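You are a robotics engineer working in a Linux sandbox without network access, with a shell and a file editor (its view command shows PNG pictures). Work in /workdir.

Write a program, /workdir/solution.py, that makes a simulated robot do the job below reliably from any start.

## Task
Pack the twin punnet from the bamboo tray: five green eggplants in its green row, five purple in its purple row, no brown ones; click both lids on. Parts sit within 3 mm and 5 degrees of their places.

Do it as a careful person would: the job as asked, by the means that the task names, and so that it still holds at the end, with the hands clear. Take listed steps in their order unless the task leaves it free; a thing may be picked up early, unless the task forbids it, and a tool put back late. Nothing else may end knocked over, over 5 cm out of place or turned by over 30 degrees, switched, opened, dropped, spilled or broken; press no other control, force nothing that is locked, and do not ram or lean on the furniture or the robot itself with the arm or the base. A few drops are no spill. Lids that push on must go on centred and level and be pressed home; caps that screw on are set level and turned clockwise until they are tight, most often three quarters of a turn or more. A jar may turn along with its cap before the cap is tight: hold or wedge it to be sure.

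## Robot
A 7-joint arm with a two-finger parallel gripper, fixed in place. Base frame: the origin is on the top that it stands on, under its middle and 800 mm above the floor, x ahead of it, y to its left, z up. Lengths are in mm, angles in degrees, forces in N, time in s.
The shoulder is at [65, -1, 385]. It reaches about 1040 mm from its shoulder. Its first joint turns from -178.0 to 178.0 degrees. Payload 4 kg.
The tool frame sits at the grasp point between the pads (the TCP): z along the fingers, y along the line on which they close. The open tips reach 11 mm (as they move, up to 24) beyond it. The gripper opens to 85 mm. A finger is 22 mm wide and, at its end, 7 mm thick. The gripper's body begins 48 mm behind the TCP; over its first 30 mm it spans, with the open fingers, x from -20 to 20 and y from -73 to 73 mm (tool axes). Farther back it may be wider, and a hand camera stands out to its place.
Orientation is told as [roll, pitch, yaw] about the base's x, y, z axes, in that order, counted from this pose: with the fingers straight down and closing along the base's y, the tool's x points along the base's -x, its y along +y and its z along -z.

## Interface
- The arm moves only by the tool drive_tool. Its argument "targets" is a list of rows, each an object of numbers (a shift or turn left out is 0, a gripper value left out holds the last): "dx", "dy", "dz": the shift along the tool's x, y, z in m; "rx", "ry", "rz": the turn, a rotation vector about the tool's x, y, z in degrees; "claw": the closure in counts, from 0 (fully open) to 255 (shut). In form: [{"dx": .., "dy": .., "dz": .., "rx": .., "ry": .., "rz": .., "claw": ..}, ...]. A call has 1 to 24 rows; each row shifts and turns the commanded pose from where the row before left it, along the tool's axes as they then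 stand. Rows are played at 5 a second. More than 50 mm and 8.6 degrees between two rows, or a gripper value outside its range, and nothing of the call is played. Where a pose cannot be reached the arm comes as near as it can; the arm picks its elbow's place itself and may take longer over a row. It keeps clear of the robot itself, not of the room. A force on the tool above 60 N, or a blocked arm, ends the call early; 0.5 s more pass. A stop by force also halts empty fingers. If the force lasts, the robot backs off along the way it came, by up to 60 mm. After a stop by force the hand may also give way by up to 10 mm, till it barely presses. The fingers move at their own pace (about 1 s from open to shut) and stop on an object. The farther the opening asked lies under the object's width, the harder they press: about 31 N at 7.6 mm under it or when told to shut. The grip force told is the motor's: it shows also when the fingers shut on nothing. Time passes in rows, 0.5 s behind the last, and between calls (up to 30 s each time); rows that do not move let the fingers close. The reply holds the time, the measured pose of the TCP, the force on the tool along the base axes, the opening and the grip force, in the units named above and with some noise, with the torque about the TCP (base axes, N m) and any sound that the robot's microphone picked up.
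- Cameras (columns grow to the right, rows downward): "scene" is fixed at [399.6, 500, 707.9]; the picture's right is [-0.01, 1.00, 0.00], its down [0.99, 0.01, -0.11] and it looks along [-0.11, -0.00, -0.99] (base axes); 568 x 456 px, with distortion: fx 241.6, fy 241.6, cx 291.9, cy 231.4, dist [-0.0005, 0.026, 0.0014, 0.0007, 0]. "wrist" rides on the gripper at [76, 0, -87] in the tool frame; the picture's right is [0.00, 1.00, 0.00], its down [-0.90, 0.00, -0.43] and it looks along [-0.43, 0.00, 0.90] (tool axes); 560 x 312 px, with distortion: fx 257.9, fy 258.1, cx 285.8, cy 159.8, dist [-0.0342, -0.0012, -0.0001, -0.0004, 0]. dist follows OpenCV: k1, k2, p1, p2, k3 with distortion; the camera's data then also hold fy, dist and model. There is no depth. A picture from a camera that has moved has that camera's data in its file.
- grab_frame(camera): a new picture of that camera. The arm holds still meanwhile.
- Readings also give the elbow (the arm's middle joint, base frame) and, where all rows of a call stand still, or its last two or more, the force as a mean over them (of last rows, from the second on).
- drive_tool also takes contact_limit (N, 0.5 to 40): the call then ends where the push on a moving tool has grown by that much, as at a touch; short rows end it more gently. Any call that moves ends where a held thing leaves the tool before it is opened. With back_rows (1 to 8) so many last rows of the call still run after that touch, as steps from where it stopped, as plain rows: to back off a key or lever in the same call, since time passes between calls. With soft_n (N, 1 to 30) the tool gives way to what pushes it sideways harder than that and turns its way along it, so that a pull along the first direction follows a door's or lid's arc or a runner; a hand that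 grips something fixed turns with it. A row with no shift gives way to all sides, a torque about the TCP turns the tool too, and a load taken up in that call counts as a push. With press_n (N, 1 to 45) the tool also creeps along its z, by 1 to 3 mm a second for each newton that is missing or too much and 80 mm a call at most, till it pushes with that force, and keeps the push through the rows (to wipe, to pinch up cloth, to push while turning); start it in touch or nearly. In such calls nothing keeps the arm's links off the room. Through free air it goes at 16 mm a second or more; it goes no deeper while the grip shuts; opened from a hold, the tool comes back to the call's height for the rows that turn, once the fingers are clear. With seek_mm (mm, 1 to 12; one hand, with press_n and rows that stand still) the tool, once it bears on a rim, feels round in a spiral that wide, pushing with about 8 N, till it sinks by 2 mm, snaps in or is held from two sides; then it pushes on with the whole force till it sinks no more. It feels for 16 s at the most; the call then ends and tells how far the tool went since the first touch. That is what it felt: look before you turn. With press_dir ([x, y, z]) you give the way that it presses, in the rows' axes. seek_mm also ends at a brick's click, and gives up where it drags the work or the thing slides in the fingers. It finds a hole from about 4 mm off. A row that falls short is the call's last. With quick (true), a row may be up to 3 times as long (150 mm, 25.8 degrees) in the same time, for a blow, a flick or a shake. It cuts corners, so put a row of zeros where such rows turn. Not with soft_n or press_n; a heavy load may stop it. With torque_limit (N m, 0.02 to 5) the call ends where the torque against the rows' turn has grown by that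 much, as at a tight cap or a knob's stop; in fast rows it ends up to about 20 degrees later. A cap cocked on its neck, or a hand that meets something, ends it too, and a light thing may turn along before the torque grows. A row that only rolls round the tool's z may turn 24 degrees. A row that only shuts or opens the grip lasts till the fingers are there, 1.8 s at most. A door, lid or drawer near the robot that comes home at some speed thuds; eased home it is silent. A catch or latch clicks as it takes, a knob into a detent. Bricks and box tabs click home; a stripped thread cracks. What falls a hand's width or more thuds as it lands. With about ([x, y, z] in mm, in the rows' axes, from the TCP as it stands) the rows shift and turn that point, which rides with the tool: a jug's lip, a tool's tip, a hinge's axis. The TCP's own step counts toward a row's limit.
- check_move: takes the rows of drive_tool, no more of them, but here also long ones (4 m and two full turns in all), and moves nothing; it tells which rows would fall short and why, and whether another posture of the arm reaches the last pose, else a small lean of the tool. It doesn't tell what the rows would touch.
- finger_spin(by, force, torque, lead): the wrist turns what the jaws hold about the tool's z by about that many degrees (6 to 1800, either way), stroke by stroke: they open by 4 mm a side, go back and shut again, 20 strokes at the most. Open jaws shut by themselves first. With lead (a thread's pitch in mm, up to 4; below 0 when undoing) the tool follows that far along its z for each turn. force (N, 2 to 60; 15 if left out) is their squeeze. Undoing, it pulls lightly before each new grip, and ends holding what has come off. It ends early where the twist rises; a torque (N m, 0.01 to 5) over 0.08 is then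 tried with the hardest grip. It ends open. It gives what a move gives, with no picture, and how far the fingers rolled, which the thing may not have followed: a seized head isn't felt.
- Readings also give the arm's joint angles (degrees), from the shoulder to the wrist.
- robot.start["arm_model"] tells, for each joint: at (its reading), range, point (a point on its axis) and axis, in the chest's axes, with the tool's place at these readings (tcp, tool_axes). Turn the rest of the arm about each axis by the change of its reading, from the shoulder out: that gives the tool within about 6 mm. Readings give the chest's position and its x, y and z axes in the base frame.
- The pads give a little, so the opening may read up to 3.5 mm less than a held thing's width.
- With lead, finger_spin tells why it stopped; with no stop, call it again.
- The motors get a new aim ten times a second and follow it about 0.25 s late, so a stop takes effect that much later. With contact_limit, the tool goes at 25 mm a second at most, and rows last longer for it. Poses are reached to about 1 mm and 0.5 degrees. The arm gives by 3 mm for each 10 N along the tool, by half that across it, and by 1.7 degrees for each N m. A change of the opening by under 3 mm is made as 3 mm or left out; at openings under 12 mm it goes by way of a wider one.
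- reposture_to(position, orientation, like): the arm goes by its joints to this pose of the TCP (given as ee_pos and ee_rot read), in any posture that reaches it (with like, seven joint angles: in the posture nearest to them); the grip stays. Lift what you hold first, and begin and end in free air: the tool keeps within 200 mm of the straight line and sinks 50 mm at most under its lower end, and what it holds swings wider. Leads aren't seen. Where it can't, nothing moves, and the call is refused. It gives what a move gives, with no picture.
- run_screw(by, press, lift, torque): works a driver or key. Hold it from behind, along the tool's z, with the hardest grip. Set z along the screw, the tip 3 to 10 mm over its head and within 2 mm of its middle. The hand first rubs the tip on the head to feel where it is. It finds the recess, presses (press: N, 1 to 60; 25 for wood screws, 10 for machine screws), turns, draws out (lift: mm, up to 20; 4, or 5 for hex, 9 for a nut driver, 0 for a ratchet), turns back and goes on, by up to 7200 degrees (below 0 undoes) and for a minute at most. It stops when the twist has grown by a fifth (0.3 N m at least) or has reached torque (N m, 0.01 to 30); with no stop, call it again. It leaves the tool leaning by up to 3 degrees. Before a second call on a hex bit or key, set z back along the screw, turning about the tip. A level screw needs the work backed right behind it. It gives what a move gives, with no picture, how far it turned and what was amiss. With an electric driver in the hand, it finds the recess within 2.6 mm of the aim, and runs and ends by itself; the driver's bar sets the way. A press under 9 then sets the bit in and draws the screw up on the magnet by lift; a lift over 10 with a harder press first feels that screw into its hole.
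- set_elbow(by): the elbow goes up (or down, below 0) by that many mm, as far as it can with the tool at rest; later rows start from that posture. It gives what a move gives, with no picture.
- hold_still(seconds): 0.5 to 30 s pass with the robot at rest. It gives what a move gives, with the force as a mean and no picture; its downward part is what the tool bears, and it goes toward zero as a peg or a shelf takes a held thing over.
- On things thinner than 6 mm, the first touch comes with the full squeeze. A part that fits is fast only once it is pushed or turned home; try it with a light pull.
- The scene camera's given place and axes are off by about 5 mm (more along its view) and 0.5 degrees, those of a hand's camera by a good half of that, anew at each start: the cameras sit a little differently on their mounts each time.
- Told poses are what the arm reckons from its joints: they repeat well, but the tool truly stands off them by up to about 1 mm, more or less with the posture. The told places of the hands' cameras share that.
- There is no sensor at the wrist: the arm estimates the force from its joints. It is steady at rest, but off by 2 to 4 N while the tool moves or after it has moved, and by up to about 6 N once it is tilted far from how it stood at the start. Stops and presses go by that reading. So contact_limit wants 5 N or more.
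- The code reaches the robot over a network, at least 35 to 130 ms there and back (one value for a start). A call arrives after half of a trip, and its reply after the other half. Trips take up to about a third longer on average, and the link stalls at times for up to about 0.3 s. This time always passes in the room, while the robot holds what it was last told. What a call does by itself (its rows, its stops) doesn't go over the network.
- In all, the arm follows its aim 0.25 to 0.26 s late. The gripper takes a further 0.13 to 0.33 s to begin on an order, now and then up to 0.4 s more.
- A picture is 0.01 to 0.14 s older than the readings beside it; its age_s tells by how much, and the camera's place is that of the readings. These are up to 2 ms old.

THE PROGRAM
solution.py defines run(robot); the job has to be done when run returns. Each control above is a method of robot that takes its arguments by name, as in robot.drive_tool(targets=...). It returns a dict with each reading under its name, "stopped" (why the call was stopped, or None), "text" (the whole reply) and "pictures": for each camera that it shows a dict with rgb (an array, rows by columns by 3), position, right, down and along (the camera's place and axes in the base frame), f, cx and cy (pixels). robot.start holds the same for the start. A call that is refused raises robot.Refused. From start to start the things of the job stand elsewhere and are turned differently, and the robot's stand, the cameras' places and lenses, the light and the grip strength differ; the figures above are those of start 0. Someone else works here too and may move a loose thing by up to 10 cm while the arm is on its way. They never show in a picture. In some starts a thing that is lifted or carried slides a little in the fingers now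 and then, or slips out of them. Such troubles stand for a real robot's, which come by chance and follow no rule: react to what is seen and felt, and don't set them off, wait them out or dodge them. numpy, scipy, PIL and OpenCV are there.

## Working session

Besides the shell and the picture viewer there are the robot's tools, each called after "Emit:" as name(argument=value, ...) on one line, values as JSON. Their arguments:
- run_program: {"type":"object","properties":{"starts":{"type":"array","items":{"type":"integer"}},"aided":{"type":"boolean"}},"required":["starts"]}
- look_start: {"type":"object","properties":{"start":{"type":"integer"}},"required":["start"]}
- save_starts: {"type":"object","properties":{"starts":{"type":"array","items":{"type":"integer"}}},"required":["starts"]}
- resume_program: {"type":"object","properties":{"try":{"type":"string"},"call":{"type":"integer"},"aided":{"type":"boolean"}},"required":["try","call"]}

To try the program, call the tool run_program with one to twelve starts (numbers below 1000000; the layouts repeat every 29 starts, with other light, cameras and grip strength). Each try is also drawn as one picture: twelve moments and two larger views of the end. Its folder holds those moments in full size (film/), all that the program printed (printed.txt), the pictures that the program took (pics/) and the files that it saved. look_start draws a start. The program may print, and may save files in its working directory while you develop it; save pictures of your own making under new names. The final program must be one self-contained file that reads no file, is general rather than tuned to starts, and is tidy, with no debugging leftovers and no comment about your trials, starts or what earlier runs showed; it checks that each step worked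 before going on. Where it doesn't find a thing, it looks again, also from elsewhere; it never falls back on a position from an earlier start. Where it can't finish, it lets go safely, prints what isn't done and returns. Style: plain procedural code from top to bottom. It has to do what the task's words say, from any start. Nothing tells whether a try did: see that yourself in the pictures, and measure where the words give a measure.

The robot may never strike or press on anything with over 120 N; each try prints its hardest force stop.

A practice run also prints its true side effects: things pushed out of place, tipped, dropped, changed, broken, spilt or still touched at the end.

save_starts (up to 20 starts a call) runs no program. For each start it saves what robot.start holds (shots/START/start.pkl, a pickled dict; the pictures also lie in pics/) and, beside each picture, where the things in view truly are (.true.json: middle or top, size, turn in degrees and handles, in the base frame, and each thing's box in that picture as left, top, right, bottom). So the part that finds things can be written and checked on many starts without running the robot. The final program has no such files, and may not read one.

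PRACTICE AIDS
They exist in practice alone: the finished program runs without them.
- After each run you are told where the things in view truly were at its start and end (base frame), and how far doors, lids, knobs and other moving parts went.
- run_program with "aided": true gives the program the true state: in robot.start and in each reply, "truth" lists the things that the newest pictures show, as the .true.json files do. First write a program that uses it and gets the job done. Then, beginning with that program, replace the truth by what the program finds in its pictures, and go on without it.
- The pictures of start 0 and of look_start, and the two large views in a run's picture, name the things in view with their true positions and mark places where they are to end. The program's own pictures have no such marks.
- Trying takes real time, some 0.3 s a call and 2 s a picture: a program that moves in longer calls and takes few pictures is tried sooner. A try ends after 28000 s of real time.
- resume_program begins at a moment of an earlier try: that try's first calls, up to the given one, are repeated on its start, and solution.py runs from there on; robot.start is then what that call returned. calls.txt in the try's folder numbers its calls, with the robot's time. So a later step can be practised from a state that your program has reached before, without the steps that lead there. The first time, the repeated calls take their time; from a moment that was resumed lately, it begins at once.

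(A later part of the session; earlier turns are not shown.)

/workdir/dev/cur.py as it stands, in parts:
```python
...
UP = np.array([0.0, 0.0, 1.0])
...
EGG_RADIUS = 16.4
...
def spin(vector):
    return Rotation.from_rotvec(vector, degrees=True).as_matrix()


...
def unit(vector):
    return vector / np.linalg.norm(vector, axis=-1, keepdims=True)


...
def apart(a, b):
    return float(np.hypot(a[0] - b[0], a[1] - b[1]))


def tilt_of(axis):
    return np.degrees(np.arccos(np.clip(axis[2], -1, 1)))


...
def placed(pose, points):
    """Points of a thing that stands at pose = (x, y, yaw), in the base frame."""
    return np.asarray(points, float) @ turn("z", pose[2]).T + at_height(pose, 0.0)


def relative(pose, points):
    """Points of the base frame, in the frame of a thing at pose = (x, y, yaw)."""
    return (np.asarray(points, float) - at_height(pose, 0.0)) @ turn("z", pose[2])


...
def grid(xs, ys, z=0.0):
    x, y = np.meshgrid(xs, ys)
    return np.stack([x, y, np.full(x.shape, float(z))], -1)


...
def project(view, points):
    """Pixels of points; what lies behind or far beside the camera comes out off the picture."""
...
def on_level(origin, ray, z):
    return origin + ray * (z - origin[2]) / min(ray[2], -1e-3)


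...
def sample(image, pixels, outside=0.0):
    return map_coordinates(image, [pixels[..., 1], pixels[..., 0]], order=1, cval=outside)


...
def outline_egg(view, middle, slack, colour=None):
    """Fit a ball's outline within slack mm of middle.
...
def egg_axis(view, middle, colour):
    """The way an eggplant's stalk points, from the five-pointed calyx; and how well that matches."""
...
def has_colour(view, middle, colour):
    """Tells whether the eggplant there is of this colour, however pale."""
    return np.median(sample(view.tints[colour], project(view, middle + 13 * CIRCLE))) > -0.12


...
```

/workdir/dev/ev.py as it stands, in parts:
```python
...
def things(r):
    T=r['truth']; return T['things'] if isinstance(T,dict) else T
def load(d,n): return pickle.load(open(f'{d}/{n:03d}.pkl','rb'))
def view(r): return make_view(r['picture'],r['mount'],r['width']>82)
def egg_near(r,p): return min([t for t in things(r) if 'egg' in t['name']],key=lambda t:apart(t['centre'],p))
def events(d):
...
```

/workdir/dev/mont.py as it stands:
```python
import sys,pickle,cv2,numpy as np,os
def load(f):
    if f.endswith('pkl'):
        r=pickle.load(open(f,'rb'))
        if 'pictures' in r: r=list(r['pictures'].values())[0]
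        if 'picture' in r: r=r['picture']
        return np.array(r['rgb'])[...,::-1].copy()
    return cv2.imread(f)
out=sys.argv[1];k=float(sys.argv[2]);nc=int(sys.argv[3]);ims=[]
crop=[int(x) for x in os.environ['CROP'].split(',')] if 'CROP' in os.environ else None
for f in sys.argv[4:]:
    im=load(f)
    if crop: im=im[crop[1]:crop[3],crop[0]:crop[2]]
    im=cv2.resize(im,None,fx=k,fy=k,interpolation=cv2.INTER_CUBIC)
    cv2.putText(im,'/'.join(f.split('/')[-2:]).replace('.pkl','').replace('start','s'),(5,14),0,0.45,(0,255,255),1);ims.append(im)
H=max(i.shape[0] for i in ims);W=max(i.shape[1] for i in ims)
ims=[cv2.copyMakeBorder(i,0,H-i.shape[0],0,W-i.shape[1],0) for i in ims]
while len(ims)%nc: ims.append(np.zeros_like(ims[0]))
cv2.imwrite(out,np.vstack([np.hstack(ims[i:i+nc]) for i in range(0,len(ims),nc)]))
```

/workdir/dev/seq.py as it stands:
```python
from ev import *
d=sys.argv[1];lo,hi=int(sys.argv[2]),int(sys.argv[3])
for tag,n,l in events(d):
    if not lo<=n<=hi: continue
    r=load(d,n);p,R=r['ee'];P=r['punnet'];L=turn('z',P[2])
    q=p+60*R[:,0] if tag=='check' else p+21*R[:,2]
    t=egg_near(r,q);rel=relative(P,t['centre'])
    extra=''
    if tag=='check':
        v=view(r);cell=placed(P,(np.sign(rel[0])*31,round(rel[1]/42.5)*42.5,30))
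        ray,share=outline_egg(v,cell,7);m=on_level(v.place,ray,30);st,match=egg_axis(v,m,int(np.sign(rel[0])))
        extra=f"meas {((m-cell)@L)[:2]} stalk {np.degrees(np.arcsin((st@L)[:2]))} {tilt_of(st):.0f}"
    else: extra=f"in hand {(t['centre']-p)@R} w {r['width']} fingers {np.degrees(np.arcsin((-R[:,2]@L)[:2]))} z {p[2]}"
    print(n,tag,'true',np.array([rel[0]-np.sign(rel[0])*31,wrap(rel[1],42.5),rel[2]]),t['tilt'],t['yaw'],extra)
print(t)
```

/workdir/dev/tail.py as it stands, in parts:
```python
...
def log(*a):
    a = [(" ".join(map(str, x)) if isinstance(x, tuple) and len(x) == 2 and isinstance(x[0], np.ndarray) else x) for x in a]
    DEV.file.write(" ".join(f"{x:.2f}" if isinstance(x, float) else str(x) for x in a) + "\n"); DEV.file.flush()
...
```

Emit:
run_program(starts=[194,170,177,178,179,180], aided=true)

```text
start 194: the program ran to its end; ended at 956 s after 806 calls; force stops 0; side effects: none; picture: runs/035_start194/film.png
truly, at the start (base frame, mm): trimmed eggplant middle [524.0, 550.0, 24.0], turned 14.0 degrees; trimmed eggplant middle [486.0, 510.0, 24.0], turned 154.0 degrees; trimmed eggplant middle [449.0, 467.0, 24.0], turned -21.0 degrees; trimmed eggplant middle [530.0, 471.0, 24.0], turned 48.0 degrees; trimmed eggplant middle [491.0, 429.0, 24.0], turned 40.0 degrees; trimmed eggplant middle [616.0, 472.0, 24.0], turned -101.0 degrees; trimmed eggplant middle [575.0, 431.0, 24.0], turned -48.0 degrees; trimmed eggplant middle [535.0, 384.0, 24.0], turned 126.0 degrees; trimmed eggplant middle [615.0, 392.0, 24.0], turned -161.0 degrees; trimmed eggplant middle [577.0, 349.0, 24.0], turned -135.0 degrees; punnet lid middle [269.0, 257.0, 21.0], turned 45.0 degrees; punnet lid middle [217.0, 135.0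, 21.0], turned -140.0 degrees; twin punnet middle [379.0, 332.0, 18.0], turned -135.0 degrees
truly, at the end (base frame, mm): trimmed eggplant middle [342.0, 415.0, 31.0], turned 99.0 degrees; trimmed eggplant middle [356.0, 311.0, 31.0], turned 154.0 degrees; trimmed eggplant middle [462.0, 295.0, 31.0], turned 36.0 degrees; trimmed eggplant middle [328.0, 341.0, 31.0], turned 49.0 degrees; trimmed eggplant middle [431.0, 325.0, 26.0], turned 7.0 degrees; trimmed eggplant middle [297.0, 371.0, 31.0], turned -6.0 degrees; trimmed eggplant middle [402.0, 355.0, 31.0], turned -48.0 degrees; trimmed eggplant middle [418.0, 251.0, 31.0], turned 125.0 degrees; trimmed eggplant middle [372.0, 386.0, 31.0], turned -161.0 degrees; trimmed eggplant middle [388.0, 281.0, 31.0], turned 118.0 degrees; punnet lid middle [401.0, 355.0, 39.0], turned 45.0 degrees; punnet lid middle [357.0, 311.0, 39.0], turned -135.0 degrees; twin punnet middle [379.0, 333.0, 18.0], turned -135.0 degrees; bamboo tray middle [552.0, 449.0, 8.0], turned -132.0 degrees; spoiled eggplant middle [570.0, 513.0, 24.0], turned 147.0 degrees; spoiled eggplant middle [655.0, 433.0, 24.0], turned 176.0 degrees

start 170: the program ran to its end; ended at 816 s after 659 calls; force stops 0; side effects: none; picture: runs/035_start170/film.png
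truly, at the start (base frame, mm): trimmed eggplant middle [509.0, 579.0, 24.0], turned 10.0 degrees; trimmed eggplant middle [469.0, 541.0, 24.0], turned 150.0 degrees; trimmed eggplant middle [429.0, 501.0, 24.0], turned -25.0 degrees; trimmed eggplant middle [510.0, 499.0, 24.0], turned 44.0 degrees; trimmed eggplant middle [468.0, 459.0, 24.0], turned 36.0 degrees; trimmed eggplant middle [596.0, 493.0, 24.0], turned -105.0 degrees; trimmed eggplant middle [552.0, 456.0, 24.0], turned -52.0 degrees; trimmed eggplant middle [508.0, 412.0, 24.0], turned 122.0 degrees; trimmed eggplant middle [589.0, 413.0, 24.0], turned -165.0 degrees; trimmed eggplant middle [548.0, 374.0, 24.0], turned -139.0 degrees; punnet lid middle [282.0, 254.0, 21.0], turned -133.0 degrees; punnet lid middle [197.0, 159.0, 21.0], turned -109.0 degrees; scale bowl middle [658.0, -134.0, 212.0], turned -135.0 degrees; dial scale cradle middle [658.0, -134.0, 185.0], slid to -0.0 (shut -2.0, open 16.0); scale needle middle [608.0, -85.0, 94.0], turned to -0.0 degrees (shut -60.0, open 410.0); dial scale middle [657.0, -134.0, 83.0], turned -135.0 degrees
truly, at the end (base frame, mm): trimmed eggplant middle [341.0, 414.0, 31.0], turned 92.0 degrees; trimmed eggplant middle [358.0, 311.0, 31.0], turned 150.0 degrees; trimmed eggplant middle [430.0, 327.0, 29.0], turned -146.0 degrees; trimmed eggplant middle [328.0, 340.0, 31.0], turned 44.0 degrees; trimmed eggplant middle [462.0, 295.0, 31.0], turned 36.0 degrees; trimmed eggplant middle [298.0, 371.0, 31.0], turned -13.0 degrees; trimmed eggplant middle [372.0, 384.0, 31.0], turned 12.0 degrees; trimmed eggplant middle [417.0, 250.0, 31.0], turned 122.0 degrees; trimmed eggplant middle [401.0, 353.0, 31.0], turned -164.0 degrees; trimmed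 eggplant middle [388.0, 282.0, 31.0], turned -139.0 degrees; punnet lid middle [401.0, 355.0, 39.0], turned -135.0 degrees; punnet lid middle [357.0, 311.0, 39.0], turned -135.0 degrees; twin punnet middle [379.0, 333.0, 18.0], turned -135.0 degrees; bamboo tray middle [530.0, 475.0, 8.0], turned -136.0 degrees; spoiled eggplant middle [554.0, 538.0, 24.0], turned 143.0 degrees; spoiled eggplant middle [632.0, 452.0, 24.0], turned 172.0 degrees
truly, parts that move: dial scale cradle slides from -2 (shut) to 16 (open) mm: -0 at the start, -0 to -0 on the way, -0 at the end; scale needle turns from -60 (shut) to 410 (open) degrees: -0 at the start, -0 to -0 on the way, -0 at the end

start 177: the program ran to its end; ended at 1886 s after 1655 calls; force stops 1, the hardest at 67 N; side effects: none; picture: runs/035_start177/film.png
truly, at the start (base frame, mm): trimmed eggplant middle [528.0, 597.0, 24.0], turned 19.0 degrees; trimmed eggplant middle [494.0, 554.0, 24.0], turned 159.0 degrees; trimmed eggplant middle [461.0, 508.0, 24.0], turned -15.0 degrees; trimmed eggplant middle [542.0, 519.0, 24.0], turned 54.0 degrees; trimmed eggplant middle [507.0, 473.0, 24.0], turned 46.0 degrees; trimmed eggplant middle [627.0, 528.0, 24.0], turned -96.0 degrees; trimmed eggplant middle [590.0, 483.0, 24.0], turned -42.0 degrees; trimmed eggplant middle [554.0, 433.0, 24.0], turned 131.0 degrees; trimmed eggplant middle [634.0, 448.0, 24.0], turned -156.0 degrees; trimmed eggplant middle [600.0, 402.0, 24.0], turned -130.0 degrees; punnet lid middle [380.0, 237.0, 21.0], turned -130.0 degrees; punnet lid middle [242.0, 231.0, 21.0], turned -137.0 degrees; twin punnet middle [414.0, 368.0, 18.0], turned -135.0 degrees
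truly, at the end (base frame, mm): trimmed eggplant middle [407.0, 419.0, 31.0], turned -12.0 degrees; trimmed eggplant middle [334.0, 405.0, 31.0], turned -99.0 degrees; trimmed eggplant middle [496.0, 329.0, 26.0], turned -24.0 degrees; trimmed eggplant middle [390.0, 344.0, 26.0], turned -85.0 degrees; trimmed eggplant middle [467.0, 359.0, 31.0], turned 27.0 degrees; trimmed eggplant middle [364.0, 376.0, 31.0], turned -3.0 degrees; trimmed eggplant middle [435.0, 388.0, 31.0], turned -26.0 degrees; trimmed eggplant middle [423.0, 315.0, 31.0], turned 125.0 degrees; trimmed eggplant middle [499.0, 401.0, 17.0], turned -44.0 degrees; trimmed eggplant middle [454.0, 286.0, 31.0], turned -130.0 degrees; punnet lid middle [380.0, 237.0, 21.0], turned -130.0 degrees; punnet lid middle [242.0, 231.0, 21.0], turned -137.0 degrees; twin punnet middle [415.0, 368.0, 18.0], turned -135.0 degrees; bamboo tray middle [566.0, 500.0, 8.0], turned -127.0 degrees; spoiled eggplant middle [579.0, 566.0, 24.0], turned 152.0 degrees; spoiled eggplant middle [671.0, 494.0, 24.0], turned -179.0 degrees
Stopped: an eggplant could not be brought to its cell
Not done: the green row lacks 1 of its eggplants.
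Not done: the green row's lid is not clicked on.
Not done: the purple row's lid is not clicked on.
Not done: 2 of the eggplants could not be set straight in their cells.

start 178: the program ran to its end; ended at 1137 s after 914 calls; force stops 0; side effects: none; picture: runs/035_start178/film.png
truly, at the start (base frame, mm): trimmed eggplant middle [504.0, 547.0, 24.0], turned 10.0 degrees; trimmed eggplant middle [464.0, 510.0, 24.0], turned 150.0 degrees; trimmed eggplant middle [424.0, 469.0, 24.0], turned -25.0 degrees; trimmed eggplant middle [506.0, 468.0, 24.0], turned 44.0 degrees; trimmed eggplant middle [464.0, 428.0, 24.0], turned 36.0 degrees; trimmed eggplant middle [591.0, 462.0, 24.0], turned -105.0 degrees; trimmed eggplant middle [547.0, 424.0, 24.0], turned -52.0 degrees; trimmed eggplant middle [503.0, 381.0, 24.0], turned 122.0 degrees; trimmed eggplant middle [584.0, 382.0, 24.0], turned -165.0 degrees; trimmed eggplant middle [544.0, 343.0, 24.0], turned -139.0 degrees; punnet lid middle [273.0, 255.0, 21.0], turned -131.0 degrees; punnet lid middle [219.0, 152.0, 21.0], turned -133.0 degrees; twin punnet middle [379.0, 332.0, 18.0], turned -135.0 degrees; bamboo tray middle [526.0, 444.0, 8.0], turned -136.0 degrees; spoiled eggplant middle [627.0, 420.0, 24.0], turned 172.0 degrees; scale needle middle [608.0, -85.0, 94.0], turned to -0.0 degrees (shut -60.0, open 410.0)
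truly, at the end (base frame, mm): trimmed eggplant middle [371.0, 385.0, 31.0], turned 10.0 degrees; trimmed eggplant middle [358.0, 310.0, 31.0], turned 150.0 degrees; trimmed eggplant middle [431.0, 326.0, 31.0], turned 178.0 degrees; trimmed eggplant middle [327.0, 339.0, 31.0], turned 118.0 degrees; trimmed eggplant middle [462.0, 294.0, 31.0], turned 36.0 degrees; trimmed eggplant middle [296.0, 371.0, 31.0], turned -105.0 degrees; trimmed eggplant middle [401.0, 354.0, 31.0], turned -7.0 degrees; trimmed eggplant middle [417.0, 252.0, 31.0], turned 122.0 degrees; trimmed eggplant middle [342.0, 416.0, 26.0], turned 134.0 degrees; trimmed eggplant middle [387.0, 280.0, 31.0], turned -139.0 degrees; punnet lid middle [401.0, 355.0, 39.0], turned -135.0 degrees; punnet lid middle [357.0, 311.0, 39.0], turned -135.0 degrees; twin punnet middle [379.0, 333.0, 18.0], turned -135.0 degrees; bamboo tray middle [525.0, 444.0, 8.0], turned -136.0 degrees; spoiled eggplant middle [548.0, 506.0, 24.0], turned 143.0 degrees; spoiled eggplant middle [627.0, 420.0, 24.0], turned 172.0 degrees
truly, parts that move: scale needle turns from -60 (shut) to 410 (open) degrees: -0 at the start, -0 to -0 on the way, -0 at the end
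Not done: 1 of the eggplants could not be set straight in their cells.

start 179: the program ran to its end; ended at 694 s after 585 calls; force stops 0; side effects: none; picture: runs/035_start179/film.png
truly, at the start (base frame, mm): trimmed eggplant middle [534.0, 536.0, 24.0], turned 5.0 degrees; trimmed eggplant middle [491.0, 502.0, 24.0], turned 145.0 degrees; trimmed eggplant middle [447.0, 466.0, 24.0], turned -30.0 degrees; trimmed eggplant middle [528.0, 457.0, 24.0], turned 39.0 degrees; trimmed eggplant middle [483.0, 421.0, 24.0], turned 31.0 degrees; trimmed eggplant middle [613.0, 443.0, 24.0], turned -110.0 degrees; trimmed eggplant middle [566.0, 410.0, 24.0], turned -57.0 degrees; trimmed eggplant middle [519.0, 370.0, 24.0], turned 117.0 degrees; trimmed eggplant middle [599.0, 364.0, 24.0], turned -170.0 degrees; trimmed eggplant middle [555.0, 329.0, 24.0], turned -144.0 degrees; punnet lid middle [291.0, 235.0, 21.0], turned -137.0 degrees; punnet lid middle [204.0, 180.0, 21.0], turned -131.0 degrees; scale needle middle [608.0, -85.0, 94.0], turned to -0.0 degrees (shut -60.0, open 410.0); scale bowl middle [658.0, -134.0, 212.0], turned -135.0 degrees; twin punnet middle [379.0, 332.0, 18.0], turned -135.0 degrees; dial scale cradle middle [658.0, -134.0, 185.0], slid to -0.0 (shut -2.0, open 16.0)
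truly, at the end (base frame, mm): trimmed eggplant middle [342.0, 415.0, 31.0], turned 5.0 degrees; trimmed eggplant middle [327.0, 341.0, 31.0], turned 145.0 degrees; trimmed eggplant middle [431.0, 325.0, 31.0], turned -30.0 degrees; trimmed eggplant middle [357.0, 312.0, 31.0], turned 39.0 degrees; trimmed eggplant middle [462.0, 297.0, 27.0], turned 20.0 degrees; trimmed eggplant middle [297.0, 372.0, 31.0], turned -110.0 degrees; trimmed eggplant middle [371.0, 385.0, 31.0], turned -57.0 degrees; trimmed eggplant middle [387.0, 281.0, 31.0], turned 117.0 degrees; trimmed eggplant middle [401.0, 355.0, 31.0], turned -170.0 degrees; trimmed eggplant middle [416.0, 248.0, 28.0], turned 19.0 degrees; punnet lid middle [401.0, 355.0, 39.0], turned -135.0 degrees; punnet lid middle [357.0, 311.0, 39.0], turned -135.0 degrees; twin punnet middle [379.0, 333.0, 18.0], turned -135.0 degrees; bamboo tray middle [546.0, 431.0, 8.0], turned -141.0 degrees; spoiled eggplant middle [575.0, 492.0, 24.0], turned 138.0 degrees; spoiled eggplant middle [646.0, 399.0, 24.0], turned 167.0 degrees
truly, parts that move: scale needle turns from -60 (shut) to 410 (open) degrees: -0 at the start, -0 to -0 on the way, -0 at the end; dial scale cradle slides from -2 (shut) to 16 (open) mm: -0 at the start, -0 to -0 on the way, -0 at the end

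start 180: the program ran to its end; ended at 1312 s after 1149 calls; force stops 0; side effects: none; picture: runs/035_start180/film.png
truly, at the start (base frame, mm): trimmed eggplant middle [503.0, 592.0, 24.0], turned 7.0 degrees; trimmed eggplant middle [461.0, 556.0, 24.0], turned 147.0 degrees; trimmed eggplant middle [418.0, 518.0, 24.0], turned -27.0 degrees; trimmed eggplant middle [500.0, 512.0, 24.0], turned 42.0 degrees; trimmed eggplant middle [456.0, 474.0, 24.0], turned 34.0 degrees; trimmed eggplant middle [585.0, 503.0, 24.0], turned -108.0 degrees; trimmed eggplant middle [540.0, 467.0, 24.0], turned -54.0 degrees; trimmed eggplant middle [494.0, 425.0, 24.0], turned 119.0 degrees; trimmed eggplant middle [575.0, 423.0, 24.0], turned -168.0 degrees; trimmed eggplant middle [533.0, 385.0, 24.0], turned -142.0 degrees; punnet lid middle [293.0, 235.0, 21.0], turned -134.0 degrees; punnet lid middle [245.0, 107.0, 21.0], turned -139.0 degrees; scale bowl middle [658.0, -134.0, 212.0], turned -135.0 degrees; dial scale cradle middle [658.0, -134.0, 185.0], slid to -0.0 (shut -2.0, open 16.0); scale needle middle [608.0, -85.0, 94.0], turned to -0.0 degrees (shut -60.0, open 410.0); zero screw middle [600.0, -192.0, 110.0], turned to 0.0 degrees (shut -150.0, open 150.0)
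truly, at the end (base frame, mm): trimmed eggplant middle [341.0, 414.0, 31.0], turned 89.0 degrees; trimmed eggplant middle [327.0, 342.0, 31.0], turned 147.0 degrees; trimmed eggplant middle [465.0, 293.0, 27.0], turned 69.0 degrees; trimmed eggplant middle [357.0, 311.0, 31.0], turned 40.0 degrees; trimmed eggplant middle [434.0, 326.0, 27.0], turned -65.0 degrees; trimmed eggplant middle [298.0, 370.0, 31.0], turned -16.0 degrees; trimmed eggplant middle [370.0, 384.0, 31.0], turned -54.0 degrees; trimmed eggplant middle [387.0, 279.0, 31.0], turned 120.0 degrees; trimmed eggplant middle [401.0, 355.0, 31.0], turned -167.0 degrees; trimmed eggplant middle [416.0, 250.0, 31.0], turned -106.0 degrees; punnet lid middle [401.0, 355.0, 39.0], turned -135.0 degrees; punnet lid middle [357.0, 311.0, 39.0], turned -135.0 degrees; twin punnet middle [379.0, 333.0, 18.0], turned -135.0 degrees; bamboo tray middle [519.0, 488.0, 8.0], turned -139.0 degrees; spoiled eggplant middle [620.0, 460.0, 24.0], turned 169.0 degrees; spoiled eggplant middle [545.0, 549.0, 24.0], turned 140.0 degrees
truly, parts that move: dial scale cradle slides from -2 (shut) to 16 (open) mm: -0 at the start, -0 to -0 on the way, -0 at the end; scale needle turns from -60 (shut) to 410 (open) degrees: -0 at the start, -0 to -0 on the way, -0 at the end; zero screw turns from -150 (shut) to 150 (open) degrees: 0 at the start, 0 to 0 on the way, 0 at the end
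Not done: 1 of the eggplants could not be set straight in their cells.
```

```bash
cd /workdir && python3 dev/sum.py 035 | cut -c1-200; grep -n "60 N\|force on the tool was\|above" runs/035_start177/log.txt | cut -c1-260 | head; grep -n "== egg\|!!\|^meet\|^survey\|^aim\|sink" runs/035_start177/log.txt | tail -42 | cut -c1-150
```

```text
170 eggs 13 grips 33 !! 20 lids U (-90,15,0) (-90,20,0) U held 4 ['snap', 'snap'] left 0  L0/39/0 L0/39/0 E10 2.3 t85 
177 eggs 34 grips 75 !! 53 lids  held 0 [] left 0  L110/21/0 L190/21/0 E9 3.7 t132 Stopped: an eggplant could not be brought to its cell|Not done: the green row lacks 1 of its eggplan
178 eggs 12 grips 46 !! 16 lids U (-90,20,0) U held 4 ['snap', 'snap'] left 0  L0/39/0 L0/39/0 E10 2.1 t132 Not done: 1 of the eggplants could not be set straight in their cells.
179 eggs 12 grips 31 !! 19 lids U (-90,20,0) U held 4 ['snap', 'snap'] left 0  L0/39/0 L0/39/0 E10 3.2 t141 
180 eggs 14 grips 63 !! 29 lids U U (-90,20,0) U held 4 ['snap', 'snap'] left 1  L0/39/0 L0/39/0 E10 4.4 t137 Not done: 1 of the eggplants could not be set straight in their cells.
194 eggs 13 grips 44 !! 24 lids U (-90,30,0) U held 4 ['snap', 'snap'] left 0  L0/39/0 L0/39/0 E10 1.5 t132 
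1778:aim 0.40 [501.1 402.7  23. ]
1779:!! egg failed
1782:survey []
1785:survey [(1, [84.0, -37.0])]
1786:== egg 1 [500.7 400.8  23. ] to [376.4 449.7  30. ]
1789:aim 0.56 [500.8 401.4  23. ]
1792:aim 0.47 [502.6 404.   23. ]
1793:!! egg failed
1797:survey []
1800:survey [(1, [84.0, -37.0])]
1801:== egg 1 [500.4 400.9  23. ] to [376.4 449.7  30. ]
1804:aim 0.57 [500.8 401.3  23. ]
1807:aim 0.39 [504.8 403.1  23. ]
1808:!! egg failed
1812:survey []
1815:survey []
1818:survey []
1821:survey [(1, [87.0, -37.0])]
1822:== egg 1 [501.8 402.9  23. ] to [376.4 449.7  30. ]
1825:aim 0.47 [500.4 401.5  23. ]
1826:!! egg failed
1829:survey []
1832:survey []
1835:survey [(1, [89.0, -37.0])]
1836:== egg 1 [503.3 404.3  23. ] to [376.4 449.7  30. ]
1839:aim 0.40 [501.  402.8  23. ]
1840:!! egg failed
1843:survey []
1846:survey []
1849:survey []
1852:survey [(1, [87.0, -37.0])]
1853:== egg 1 [502.2 402.4  23. ] to [376.4 449.7  30. ]
1856:aim 0.56 [500.8 401.5  23. ]
1859:aim 0.47 [502.6 404.   23. ]
1860:!! egg failed
1864:survey []
1867:survey []
1870:survey [(1, [89.0, -37.0])]
1871:== egg 1 [503.7 404.5  23. ] to [376.4 449.7  30. ]
1874:aim 0.57 [500.5 401.4  23. ]
1877:aim 0.39 [505.  402.9  23. ]
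1878:!! egg failed
```

View /workdir/start0/pics/000_scene.png

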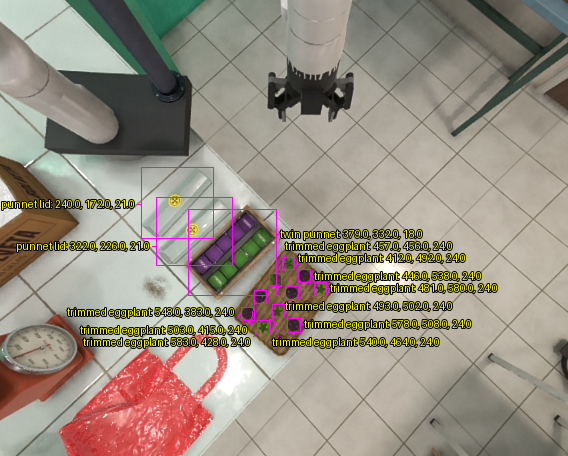

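```bash
cd /workdir && grep -h "!!" runs/035_start*/log.txt | cut -c1-14 | sort | uniq -c; grep -h "!! reach" runs/035_start*/log.txt | cut -c1-200 | sed -n '1p;5p;20p;40p'; grep -h -o "stopped[^;:]*: .\{0,40\}" runs/035_start177/log.txt | sed 's/row [0-9]*//' | sort | uniq -c; n=$(grep -n "60\|67" runs/035_start177/log.txt | grep "stopped" | grep -v "changed by" | head -3 | cut -c1-250); echo "$n"; d=runs/035_start177; F=$(ls $d/*.pkl | tail -22 | head -21); echo $F | wc -w; grep "pic" $d/log.txt | tail -6 | cut -c1-100; CROP=150,40,420,260 python3 dev/mont.py dev/a.png 1.1 4 $(ls $d/*.pkl | tail -13 | head -12)
```

```text
     39 !! egg failed
    104 !! egg lost
     18 !! injected eg
     77 stopped in : the force on the tool changed by as much
      1 stopped in : the force on the tool passed its limit a
541:  move [392.4 345.9  60.8] [ 1.5 -0.4 13.6] [-1.   0.4 -0.2] 32.80 [-2.8 -5.1 12.8] stopped in row 2: the force on the tool passed its limit at 67 N (the readings are from after the stop); the commanded pose is now the measured one J [ 29  53 -26
21
  pic 413 call 1645 
  pic 414 call 1647 
  pic 415 call 1649 
  pic 416 call 1651 []
  pic 417 call 1653 [('ant', [499.0, 401.0, 17.0], -44.0, 89)]
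  pic 418 call 1655 
```

View /workdir/dev/a.png

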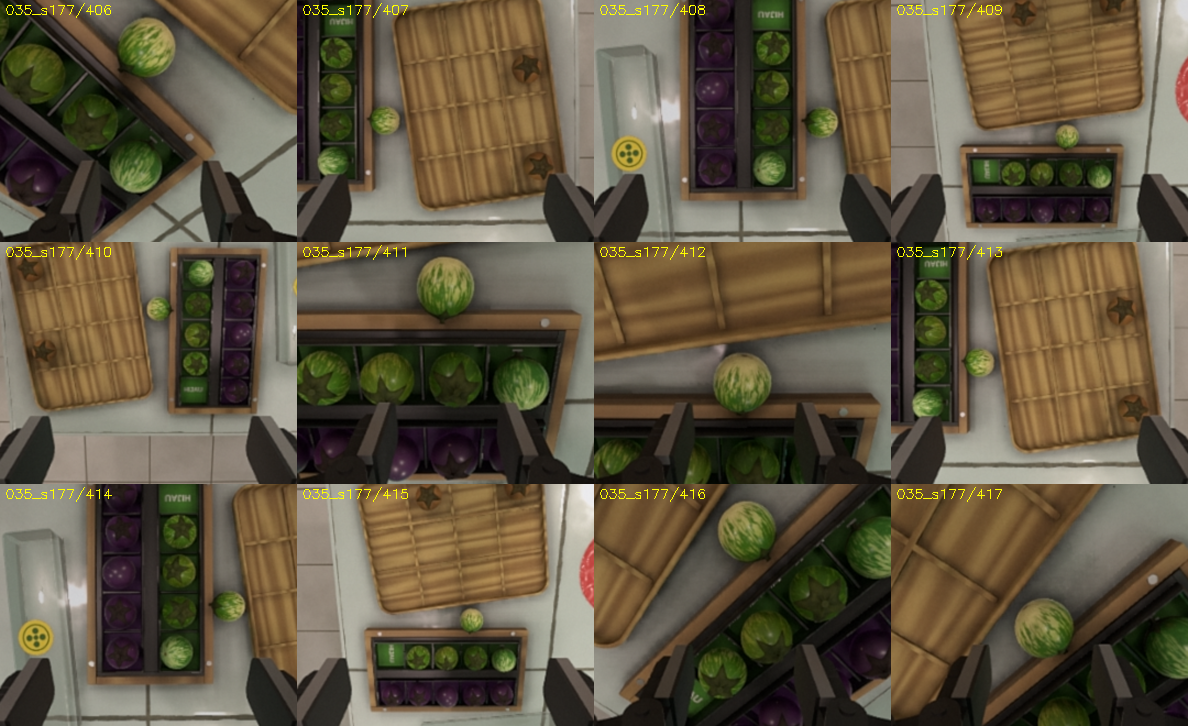

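```bash
cd /workdir && sed -n 531,541p runs/035_start177/log.txt | cut -c1-130; python3 - <<'EOF'
import glob,re,collections
C=collections.Counter()
for f in glob.glob('runs/035_start*/log.txt'):
    L=open(f).read().splitlines()
    for i,l in enumerate(L):
        if 'egg lost' in l:
            j=i
            while not L[j].startswith('gripped'): j-=1
            w=float(L[j].split()[-2]);inj=any('injected' in x for x in L[j:i])
            nm=sum(x.startswith('  move') for x in L[j:i])
            C[(inj,'w<29.8' if w<29.8 else 'ok',nm)]+=1
print(C)
EOF
cd dev; python3 seq.py ../runs/035_start178 0 400 | grep -v "^[0-9]* held" | awk '{ if ($0 ~ /\] (1[0-9][0-9]|[5-9][0-9]) /) print }' | cut -c1-125 | head -34
```

```text
aim 1.00 [523.6 476.7  23. ]
meet [523.7 476.5  22.8] 0.19 23.00
  move [523.7 476.5  74. ] [ 0.2 -0.3  0. ] [-0.1 -0.1 -0.1] 47.20 [ 1.1 -0.1  1.8] None J [43 69 -8 51  9 61 -5]
  sink 44.00 [524.  476.7  43.6] 47.20 [ 1.5 -0.8  2.9] 0 
gripped [523.7 476.5  23. ] [524.  476.8  43.8] 32.80 19.70
  pic 116 call 481 [('ant', [523.0, 478.0, 19.0], -179.0, 131)]
  move [523.7 476.5 100. ] [-0.1  0.3  0.1] [-0.  -0.2 -0.1] 32.80 [ 0.4 -0.8  1.2] None J [43 67 -9 50  9 64 -5]
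  move [392.4 345.9 100. ] [-0.4 -0.4 -0.2] [-0.2  0.1  0.1] 32.80 [0.8 0.2 0.9] None J [ 29  51 -28  99  35  38  59]
  move [392.4 345.9  60.8] [-0.3  0.2 11.3] [-1.1  0.4 -0.1] 32.80 [-5.6 -8.2 28.4] None J [ 30  53 -25 100  38  34  57]
  move [392.4 345.9  60.8] [ 0.1 -0.3 10.3] [-0.8  0.5 -0.4] 32.80 [-11.2 -13.6  49.4] None J [ 30  54 -26 100  37  34  58]
  move [392.4 345.9  60.8] [ 1.5 -0.4 13.6] [-1.   0.4 -0.2] 32.80 [-2.8 -5.1 12.8] stopped in row 2: the force on the tool passed
Counter({(False, 'w<29.8', 0): 80, (True, 'ok', 2): 17, (False, 'ok', 5): 4, (True, 'ok', 3): 1, (False, 'ok', 1): 1, (False, 'ok', 2): 1})
36 check true [98.6 -9.6 23. ] 52 147.0 meas [1.6 7. ] stalk [  1.2 -37.4] 37
37 grip true [98.6 -9.6 23. ] 52 147.0 in hand [-94.2  95.7  28.1] w 28.2 fingers [-0.   0.1] z 50.9
41 grip true [98.6 -9.6 23. ] 52 147.0 in hand [ 2.2  0.5 21.4] w 33.3 fingers [-0.1 -0.2] z 44.4
43 check true [ 1.7  2.8 30. ] 52 -168.0 meas [ 1.  -0.1] stalk [ 7.9 54.8] 56
44 check true [ 1.7  2.8 30. ] 52 -168.0 meas [1.  0.2] stalk [ 8.1 54.3] 55
45 grip true [ 1.7  2.8 30. ] 52 -168.0 in hand [ 8.9  1.2 21.8] w 33.3 fingers [ 4.4 22. ] z 53.6
78 check true [-7.5  4.9 29. ] 95 150.0 meas [-5.5  5.4] stalk [-34.5   1.2] 34
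79 check true [-7.5  4.9 29. ] 95 150.0 meas [-5.7  5.4] stalk [-33.2   1.2] 33
80 grip true [-6.8  5.6 29. ] 99 154.0 in hand [-0.3 -2.8 25.9] w 31.7 fingers [-7.3  0.7] z 55.0
82 check true [ 1.   3.5 29. ] 77 132.0 meas [2.8 2.9] stalk [-43.1   4.5] 43
83 check true [ 1.   3.5 29. ] 77 132.0 meas [2.9 3.6] stalk [-41.6   1.7] 42
84 grip true [ 2.4  3.5 29. ] 75 131.0 in hand [ 0.1 -0.8 23.3] w 35.8 fingers [-7.5  0.9] z 52.2
86 check true [-1.9  4.9 30. ] 62 127.0 meas [-0.4  4.3] stalk [-65.5  -7.3] 67
87 check true [-1.9  4.9 30. ] 62 127.0 meas [0.4 4.5] stalk [-66.7  -7.5] 68
88 grip true [-1.2  4.2 30. ] 61 127.0 in hand [-3.1 -1.8 23. ] w 33.6 fingers [-7.5 -4.7] z 53.2
127 grip true [ 73.7 -11.5  20. ] 133 86.0 in hand [ 0.6 -3.  24.2] w 32.6 fingers [ 0.1 -0.1] z 44.2
129 check true [-1.6 -1.  27. ] 131 88.0 meas [ 0.4 -1.3] stalk [37.9  9.2] 39
130 check true [-1.6 -1.  27. ] 131 88.0 meas [ 0.6 -0.9] stalk [41.  10.4] 43
131 grip true [-1.6 -1.  27. ] 131 88.0 in hand [ 3.4 -2.1 26.7] w 32.0 fingers [7.6 5.8] z 53.4
133 check true [ 1.3  4.7 27. ] 131 88.0 meas [3.6 4. ] stalk [38.9  9.2] 40
134 check true [ 1.3  4.7 27. ] 131 88.0 meas [3.7 4. ] stalk [38.  10.1] 40
135 grip true [ 0.6  3.9 27. ] 131 89.0 in hand [ 2.9 -2.3 26.5] w 32.0 fingers [7.3 5.6] z 53.1
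137 check true [ 2.   2.5 27. ] 129 93.0 meas [3.9 1.4] stalk [36.5  6.3] 37
138 check true [ 2.   2.5 27. ] 129 93.0 meas [3.9 1.6] stalk [36.8  6.4] 38
139 grip true [ 1.3  1.8 27. ] 129 93.0 in hand [ 2.3 -2.4 26.4] w 32.3 fingers [7.5 3.5] z 53.0
141 check true [ 1.3  3.2 27. ] 130 94.0 meas [3.9 2.8] stalk [36.4  5.5] 37
142 check true [ 1.3  3.2 27. ] 130 94.0 meas [3.9 3. ] stalk [36.9  6. ] 38
143 grip true [ 1.3  3.2 27. ] 130 94.0 in hand [ 2.8 -2.2 26.3] w 32.0 fingers [7.5 3.2] z 52.9
145 check true [ 0.6  3.9 27. ] 131 90.0 meas [3.1 4.2] stalk [37.7 10.9] 40
146 check true [ 0.6  3.9 27. ] 131 90.0 meas [3.1 4.1] stalk [38.1 10.4] 40
147 grip true [ 0.6  3.9 27. ] 132 90.0 in hand [ 3.1 -2.3 26.6] w 32.0 fingers [7.7 5.5] z 53.2
149 check true [ 2.   1.1 27. ] 132 96.0 meas [3.8 0.8] stalk [34.3  6.2] 35
150 check true [ 2.   1.1 27. ] 132 96.0 meas [4.  0.4] stalk [34.4  6.3] 35
151 grip true [ 2.   1.1 27. ] 132 96.0 in hand [ 2.4 -2.  25.7] w 32.3 fingers [7.7 3.4] z 52.3
```

```bash
cd /workdir/dev && cat > tilted.py <<'EOF'
from ev import *
S=[]
for d in sorted(glob.glob('/workdir/runs/035_start*')+glob.glob('/workdir/runs/034_start194')+glob.glob('/workdir/runs/02[0-9]_start*')):
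    try: E=events(d)
    except Exception: continue
    last=None
    for tag,n,l in E:
        if tag!='check': continue
        r=load(d,n)
        if not r['truth']: continue
        p,R=r['ee'];P=r['punnet'];q=p+60*R[:,0]
        rel=relative(P,q);c=int(np.sign(rel[0]));cell=placed(P,(c*31,round(rel[1]/42.5)*42.5,30))
        T=[t for t in things(r) if 'egg' in t['name']]
        if not T: continue
        t=egg_near(r,cell)
        if apart(t['centre'],cell)>12: tilt=-1
        else: tilt=t['tilt']
        key=(tuple(t['centre']),t['tilt'],tuple(cell.round()))
        if key==last: continue
        last=key
        S.append((d,n,c,cell,tilt,t['centre']))
pickle.dump(S,open('tilted.pkl','wb'))
print(len(S),np.histogram([s[4] for s in S],[-2,0,8,25,60,110,181])[0])
EOF
python3 tilted.py; cat > tshow.py <<'EOF'
from ev import *
S=pickle.load(open('tilted.pkl','rb'));rng=np.random.default_rng(1);rows=[]
for c in (1,-1):
    for lo,hi in ((45,110),(110,181)):
        A=[s for s in S if s[2]==c and lo<=s[4]<hi];ims=[]
        for k in rng.permutation(len(A))[:11]:
            d,n,_,cell,tilt,_=A[k];v=view(load(d,n))
            ray,share=outline_egg(v,cell,7);m=on_level(v.place,ray,30);st,match=egg_axis(v,m,c)
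            x,y=project(v,cell).astype(int);im=cv2.resize(np.clip(v.rgb[y-43:y+43,x-43:x+43,::-1]*(1.3 if c>0 else 2.2),0,255).astype(np.uint8),None,fx=1.5,fy=1.5,interpolation=cv2.INTER_CUBIC)
            f=lambda p:tuple(((project(v,p)-[x-43,y-43])*1.5).astype(int))
            cv2.line(im,f(m),f(m+16*st),(0,0,255),1)
            cv2.putText(im,f'{tilt} m{tilt_of(st):.0f} {match:.2f}',(2,11),0,.4,(0,255,255),1);ims.append(im)
        while len(ims)<11: ims.append(np.zeros_like(im))
        rows.append(np.hstack(ims))
cv2.imwrite('a.png',np.vstack(rows))
EOF
python3 tshow.py
```

```text
724 [131 412  17  37  19 108]
```

View /workdir/dev/a.png

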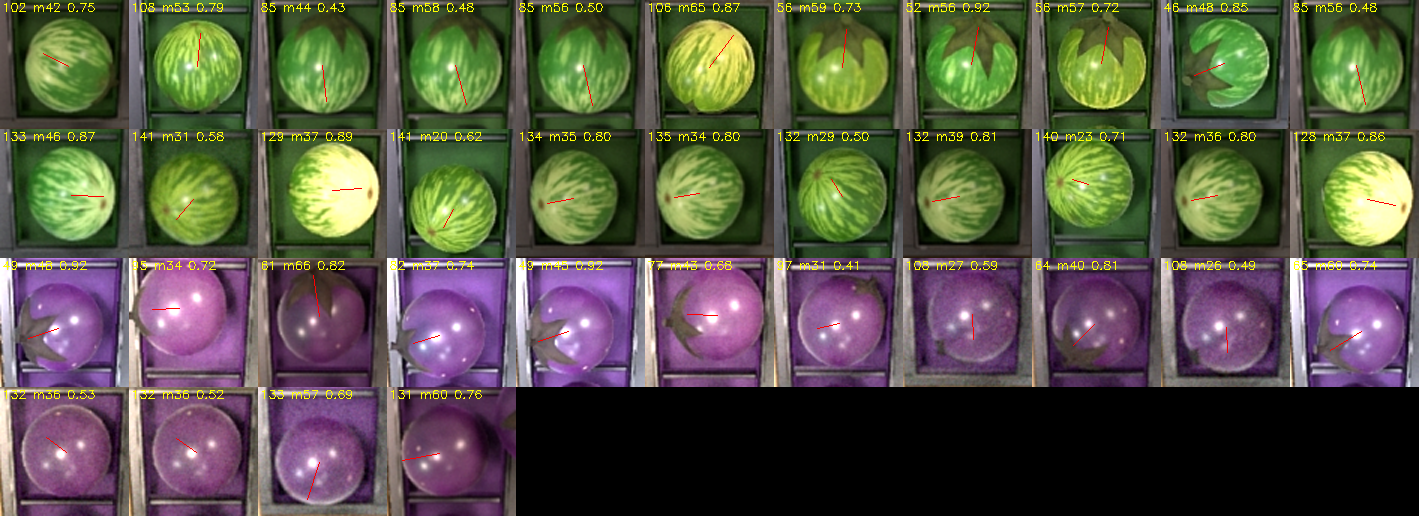

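```bash
cd /workdir/dev && cat > tstat.py <<'EOF'
from ev import *
from multiprocessing import Pool
S=pickle.load(open('tilted.pkl','rb'))
def one(s):
    d,n,c,cell,tilt,_=s;v=view(load(d,n))
    ray,share=outline_egg(v,cell,7);m=on_level(v.place,ray,30);st,match=egg_axis(v,m,c)
    sight=unit(v.place-m);flat=grid(*[np.arange(-70,71,3.0)]*2).reshape(-1,3)
    facing=Rotation.align_vectors([sight],[UP])[0].as_matrix()
    skin=(spin(flat[np.linalg.norm(flat,axis=1)<68])@UP)@facing.T
    px=project(v,m+EGG_RADIUS*skin);near=skin@st;k=near>np.percentile(near,90);far=near<np.percentile(near,50)
    g=sample(v.shades[1],px);t=sample(v.tints[c],px)
    return c,tilt,share,has_colour(v,m,c),match,tilt_of(st),np.median(g[k])-np.median(g[far]),np.median(t[far])-np.median(t[k])
A=np.array(Pool(8).map(one,S),float);np.save('tstat.npy',A)
np.set_printoptions(precision=2)
for c in (1,-1):
    for lo,hi in ((-2,0),(0,8),(8,45),(45,70),(70,110),(110,181)):
        B=A[(A[:,0]==c)&(A[:,1]>=lo)&(A[:,1]<hi)];n=len(B);B=B[(B[:,2]>=.35)&(B[:,3]>0)]
        if len(B): print(c,lo,hi,n,len(B),'match',np.percentile(B[:,4],[0,50,100]),'tilt',np.percentile(B[:,5],[0,50,100]).round(),'bright',np.percentile(B[:,6],[0,10,50,90,100]),'tint',np.percentile(B[:,7],[0,10,50,90,100]))
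EOF
OMP_NUM_THREADS=1 timeout 560 python3 tstat.py
```

```text
1 -2 0 95 87 match [0.3  0.58 0.72] tilt [  5.  60. 101.] bright [-0.27 -0.15  0.05  0.15  0.49] tint [-0.01  0.02  0.04  0.07  0.25]
1 0 8 205 205 match [0.75 0.88 0.95] tilt [2. 4. 7.] bright [-0.56 -0.51 -0.42 -0.22 -0.16] tint [0.11 0.13 0.22 0.37 0.4 ]
1 8 45 28 28 match [0.57 0.82 0.95] tilt [13. 26. 47.] bright [-0.72 -0.68 -0.53 -0.41 -0.25] tint [0.1  0.1  0.2  0.35 0.4 ]
1 45 70 4 4 match [0.72 0.79 0.92] tilt [48. 57. 59.] bright [-0.64 -0.63 -0.62 -0.56 -0.53] tint [0.13 0.13 0.25 0.37 0.38]
1 70 110 8 8 match [0.43 0.58 0.87] tilt [42. 56. 70.] bright [0.2  0.2  0.27 0.35 0.38] tint [0.12 0.13 0.15 0.2  0.22]
1 110 181 104 104 match [0.5  0.81 0.89] tilt [18. 38. 77.] bright [0.18 0.24 0.33 0.37 0.42] tint [0.06 0.09 0.18 0.29 0.33]
-1 -2 0 36 32 match [0.25 0.48 0.68] tilt [15. 63. 96.] bright [-0.29 -0.2  -0.09  0.62  0.77] tint [0.   0.02 0.05 0.33 0.34]
-1 0 8 207 207 match [0.9  0.94 0.96] tilt [1. 4. 8.] bright [-0.13 -0.06  0.09  0.14  0.19] tint [0.34 0.39 0.44 0.47 0.51]
-1 8 45 19 19 match [0.9  0.95 0.96] tilt [10. 26. 48.] bright [-0.17 -0.13  0.05  0.15  0.18] tint [0.41 0.43 0.46 0.53 0.53]
-1 45 70 7 7 match [0.74 0.85 0.92] tilt [40. 60. 69.] bright [-0.12 -0.1   0.07  0.08  0.09] tint [0.42 0.42 0.47 0.5  0.53]
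-1 70 110 7 7 match [0.41 0.59 0.74] tilt [ 4. 31. 43.] bright [0.03 0.1  0.19 0.29 0.38] tint [0.04 0.06 0.11 0.24 0.26]
-1 110 181 4 4 match [0.52 0.61 0.76] tilt [36. 46. 60.] bright [0.11 0.12 0.24 0.43 0.46] tint [0.03 0.03 0.13 0.25 0.26]
```

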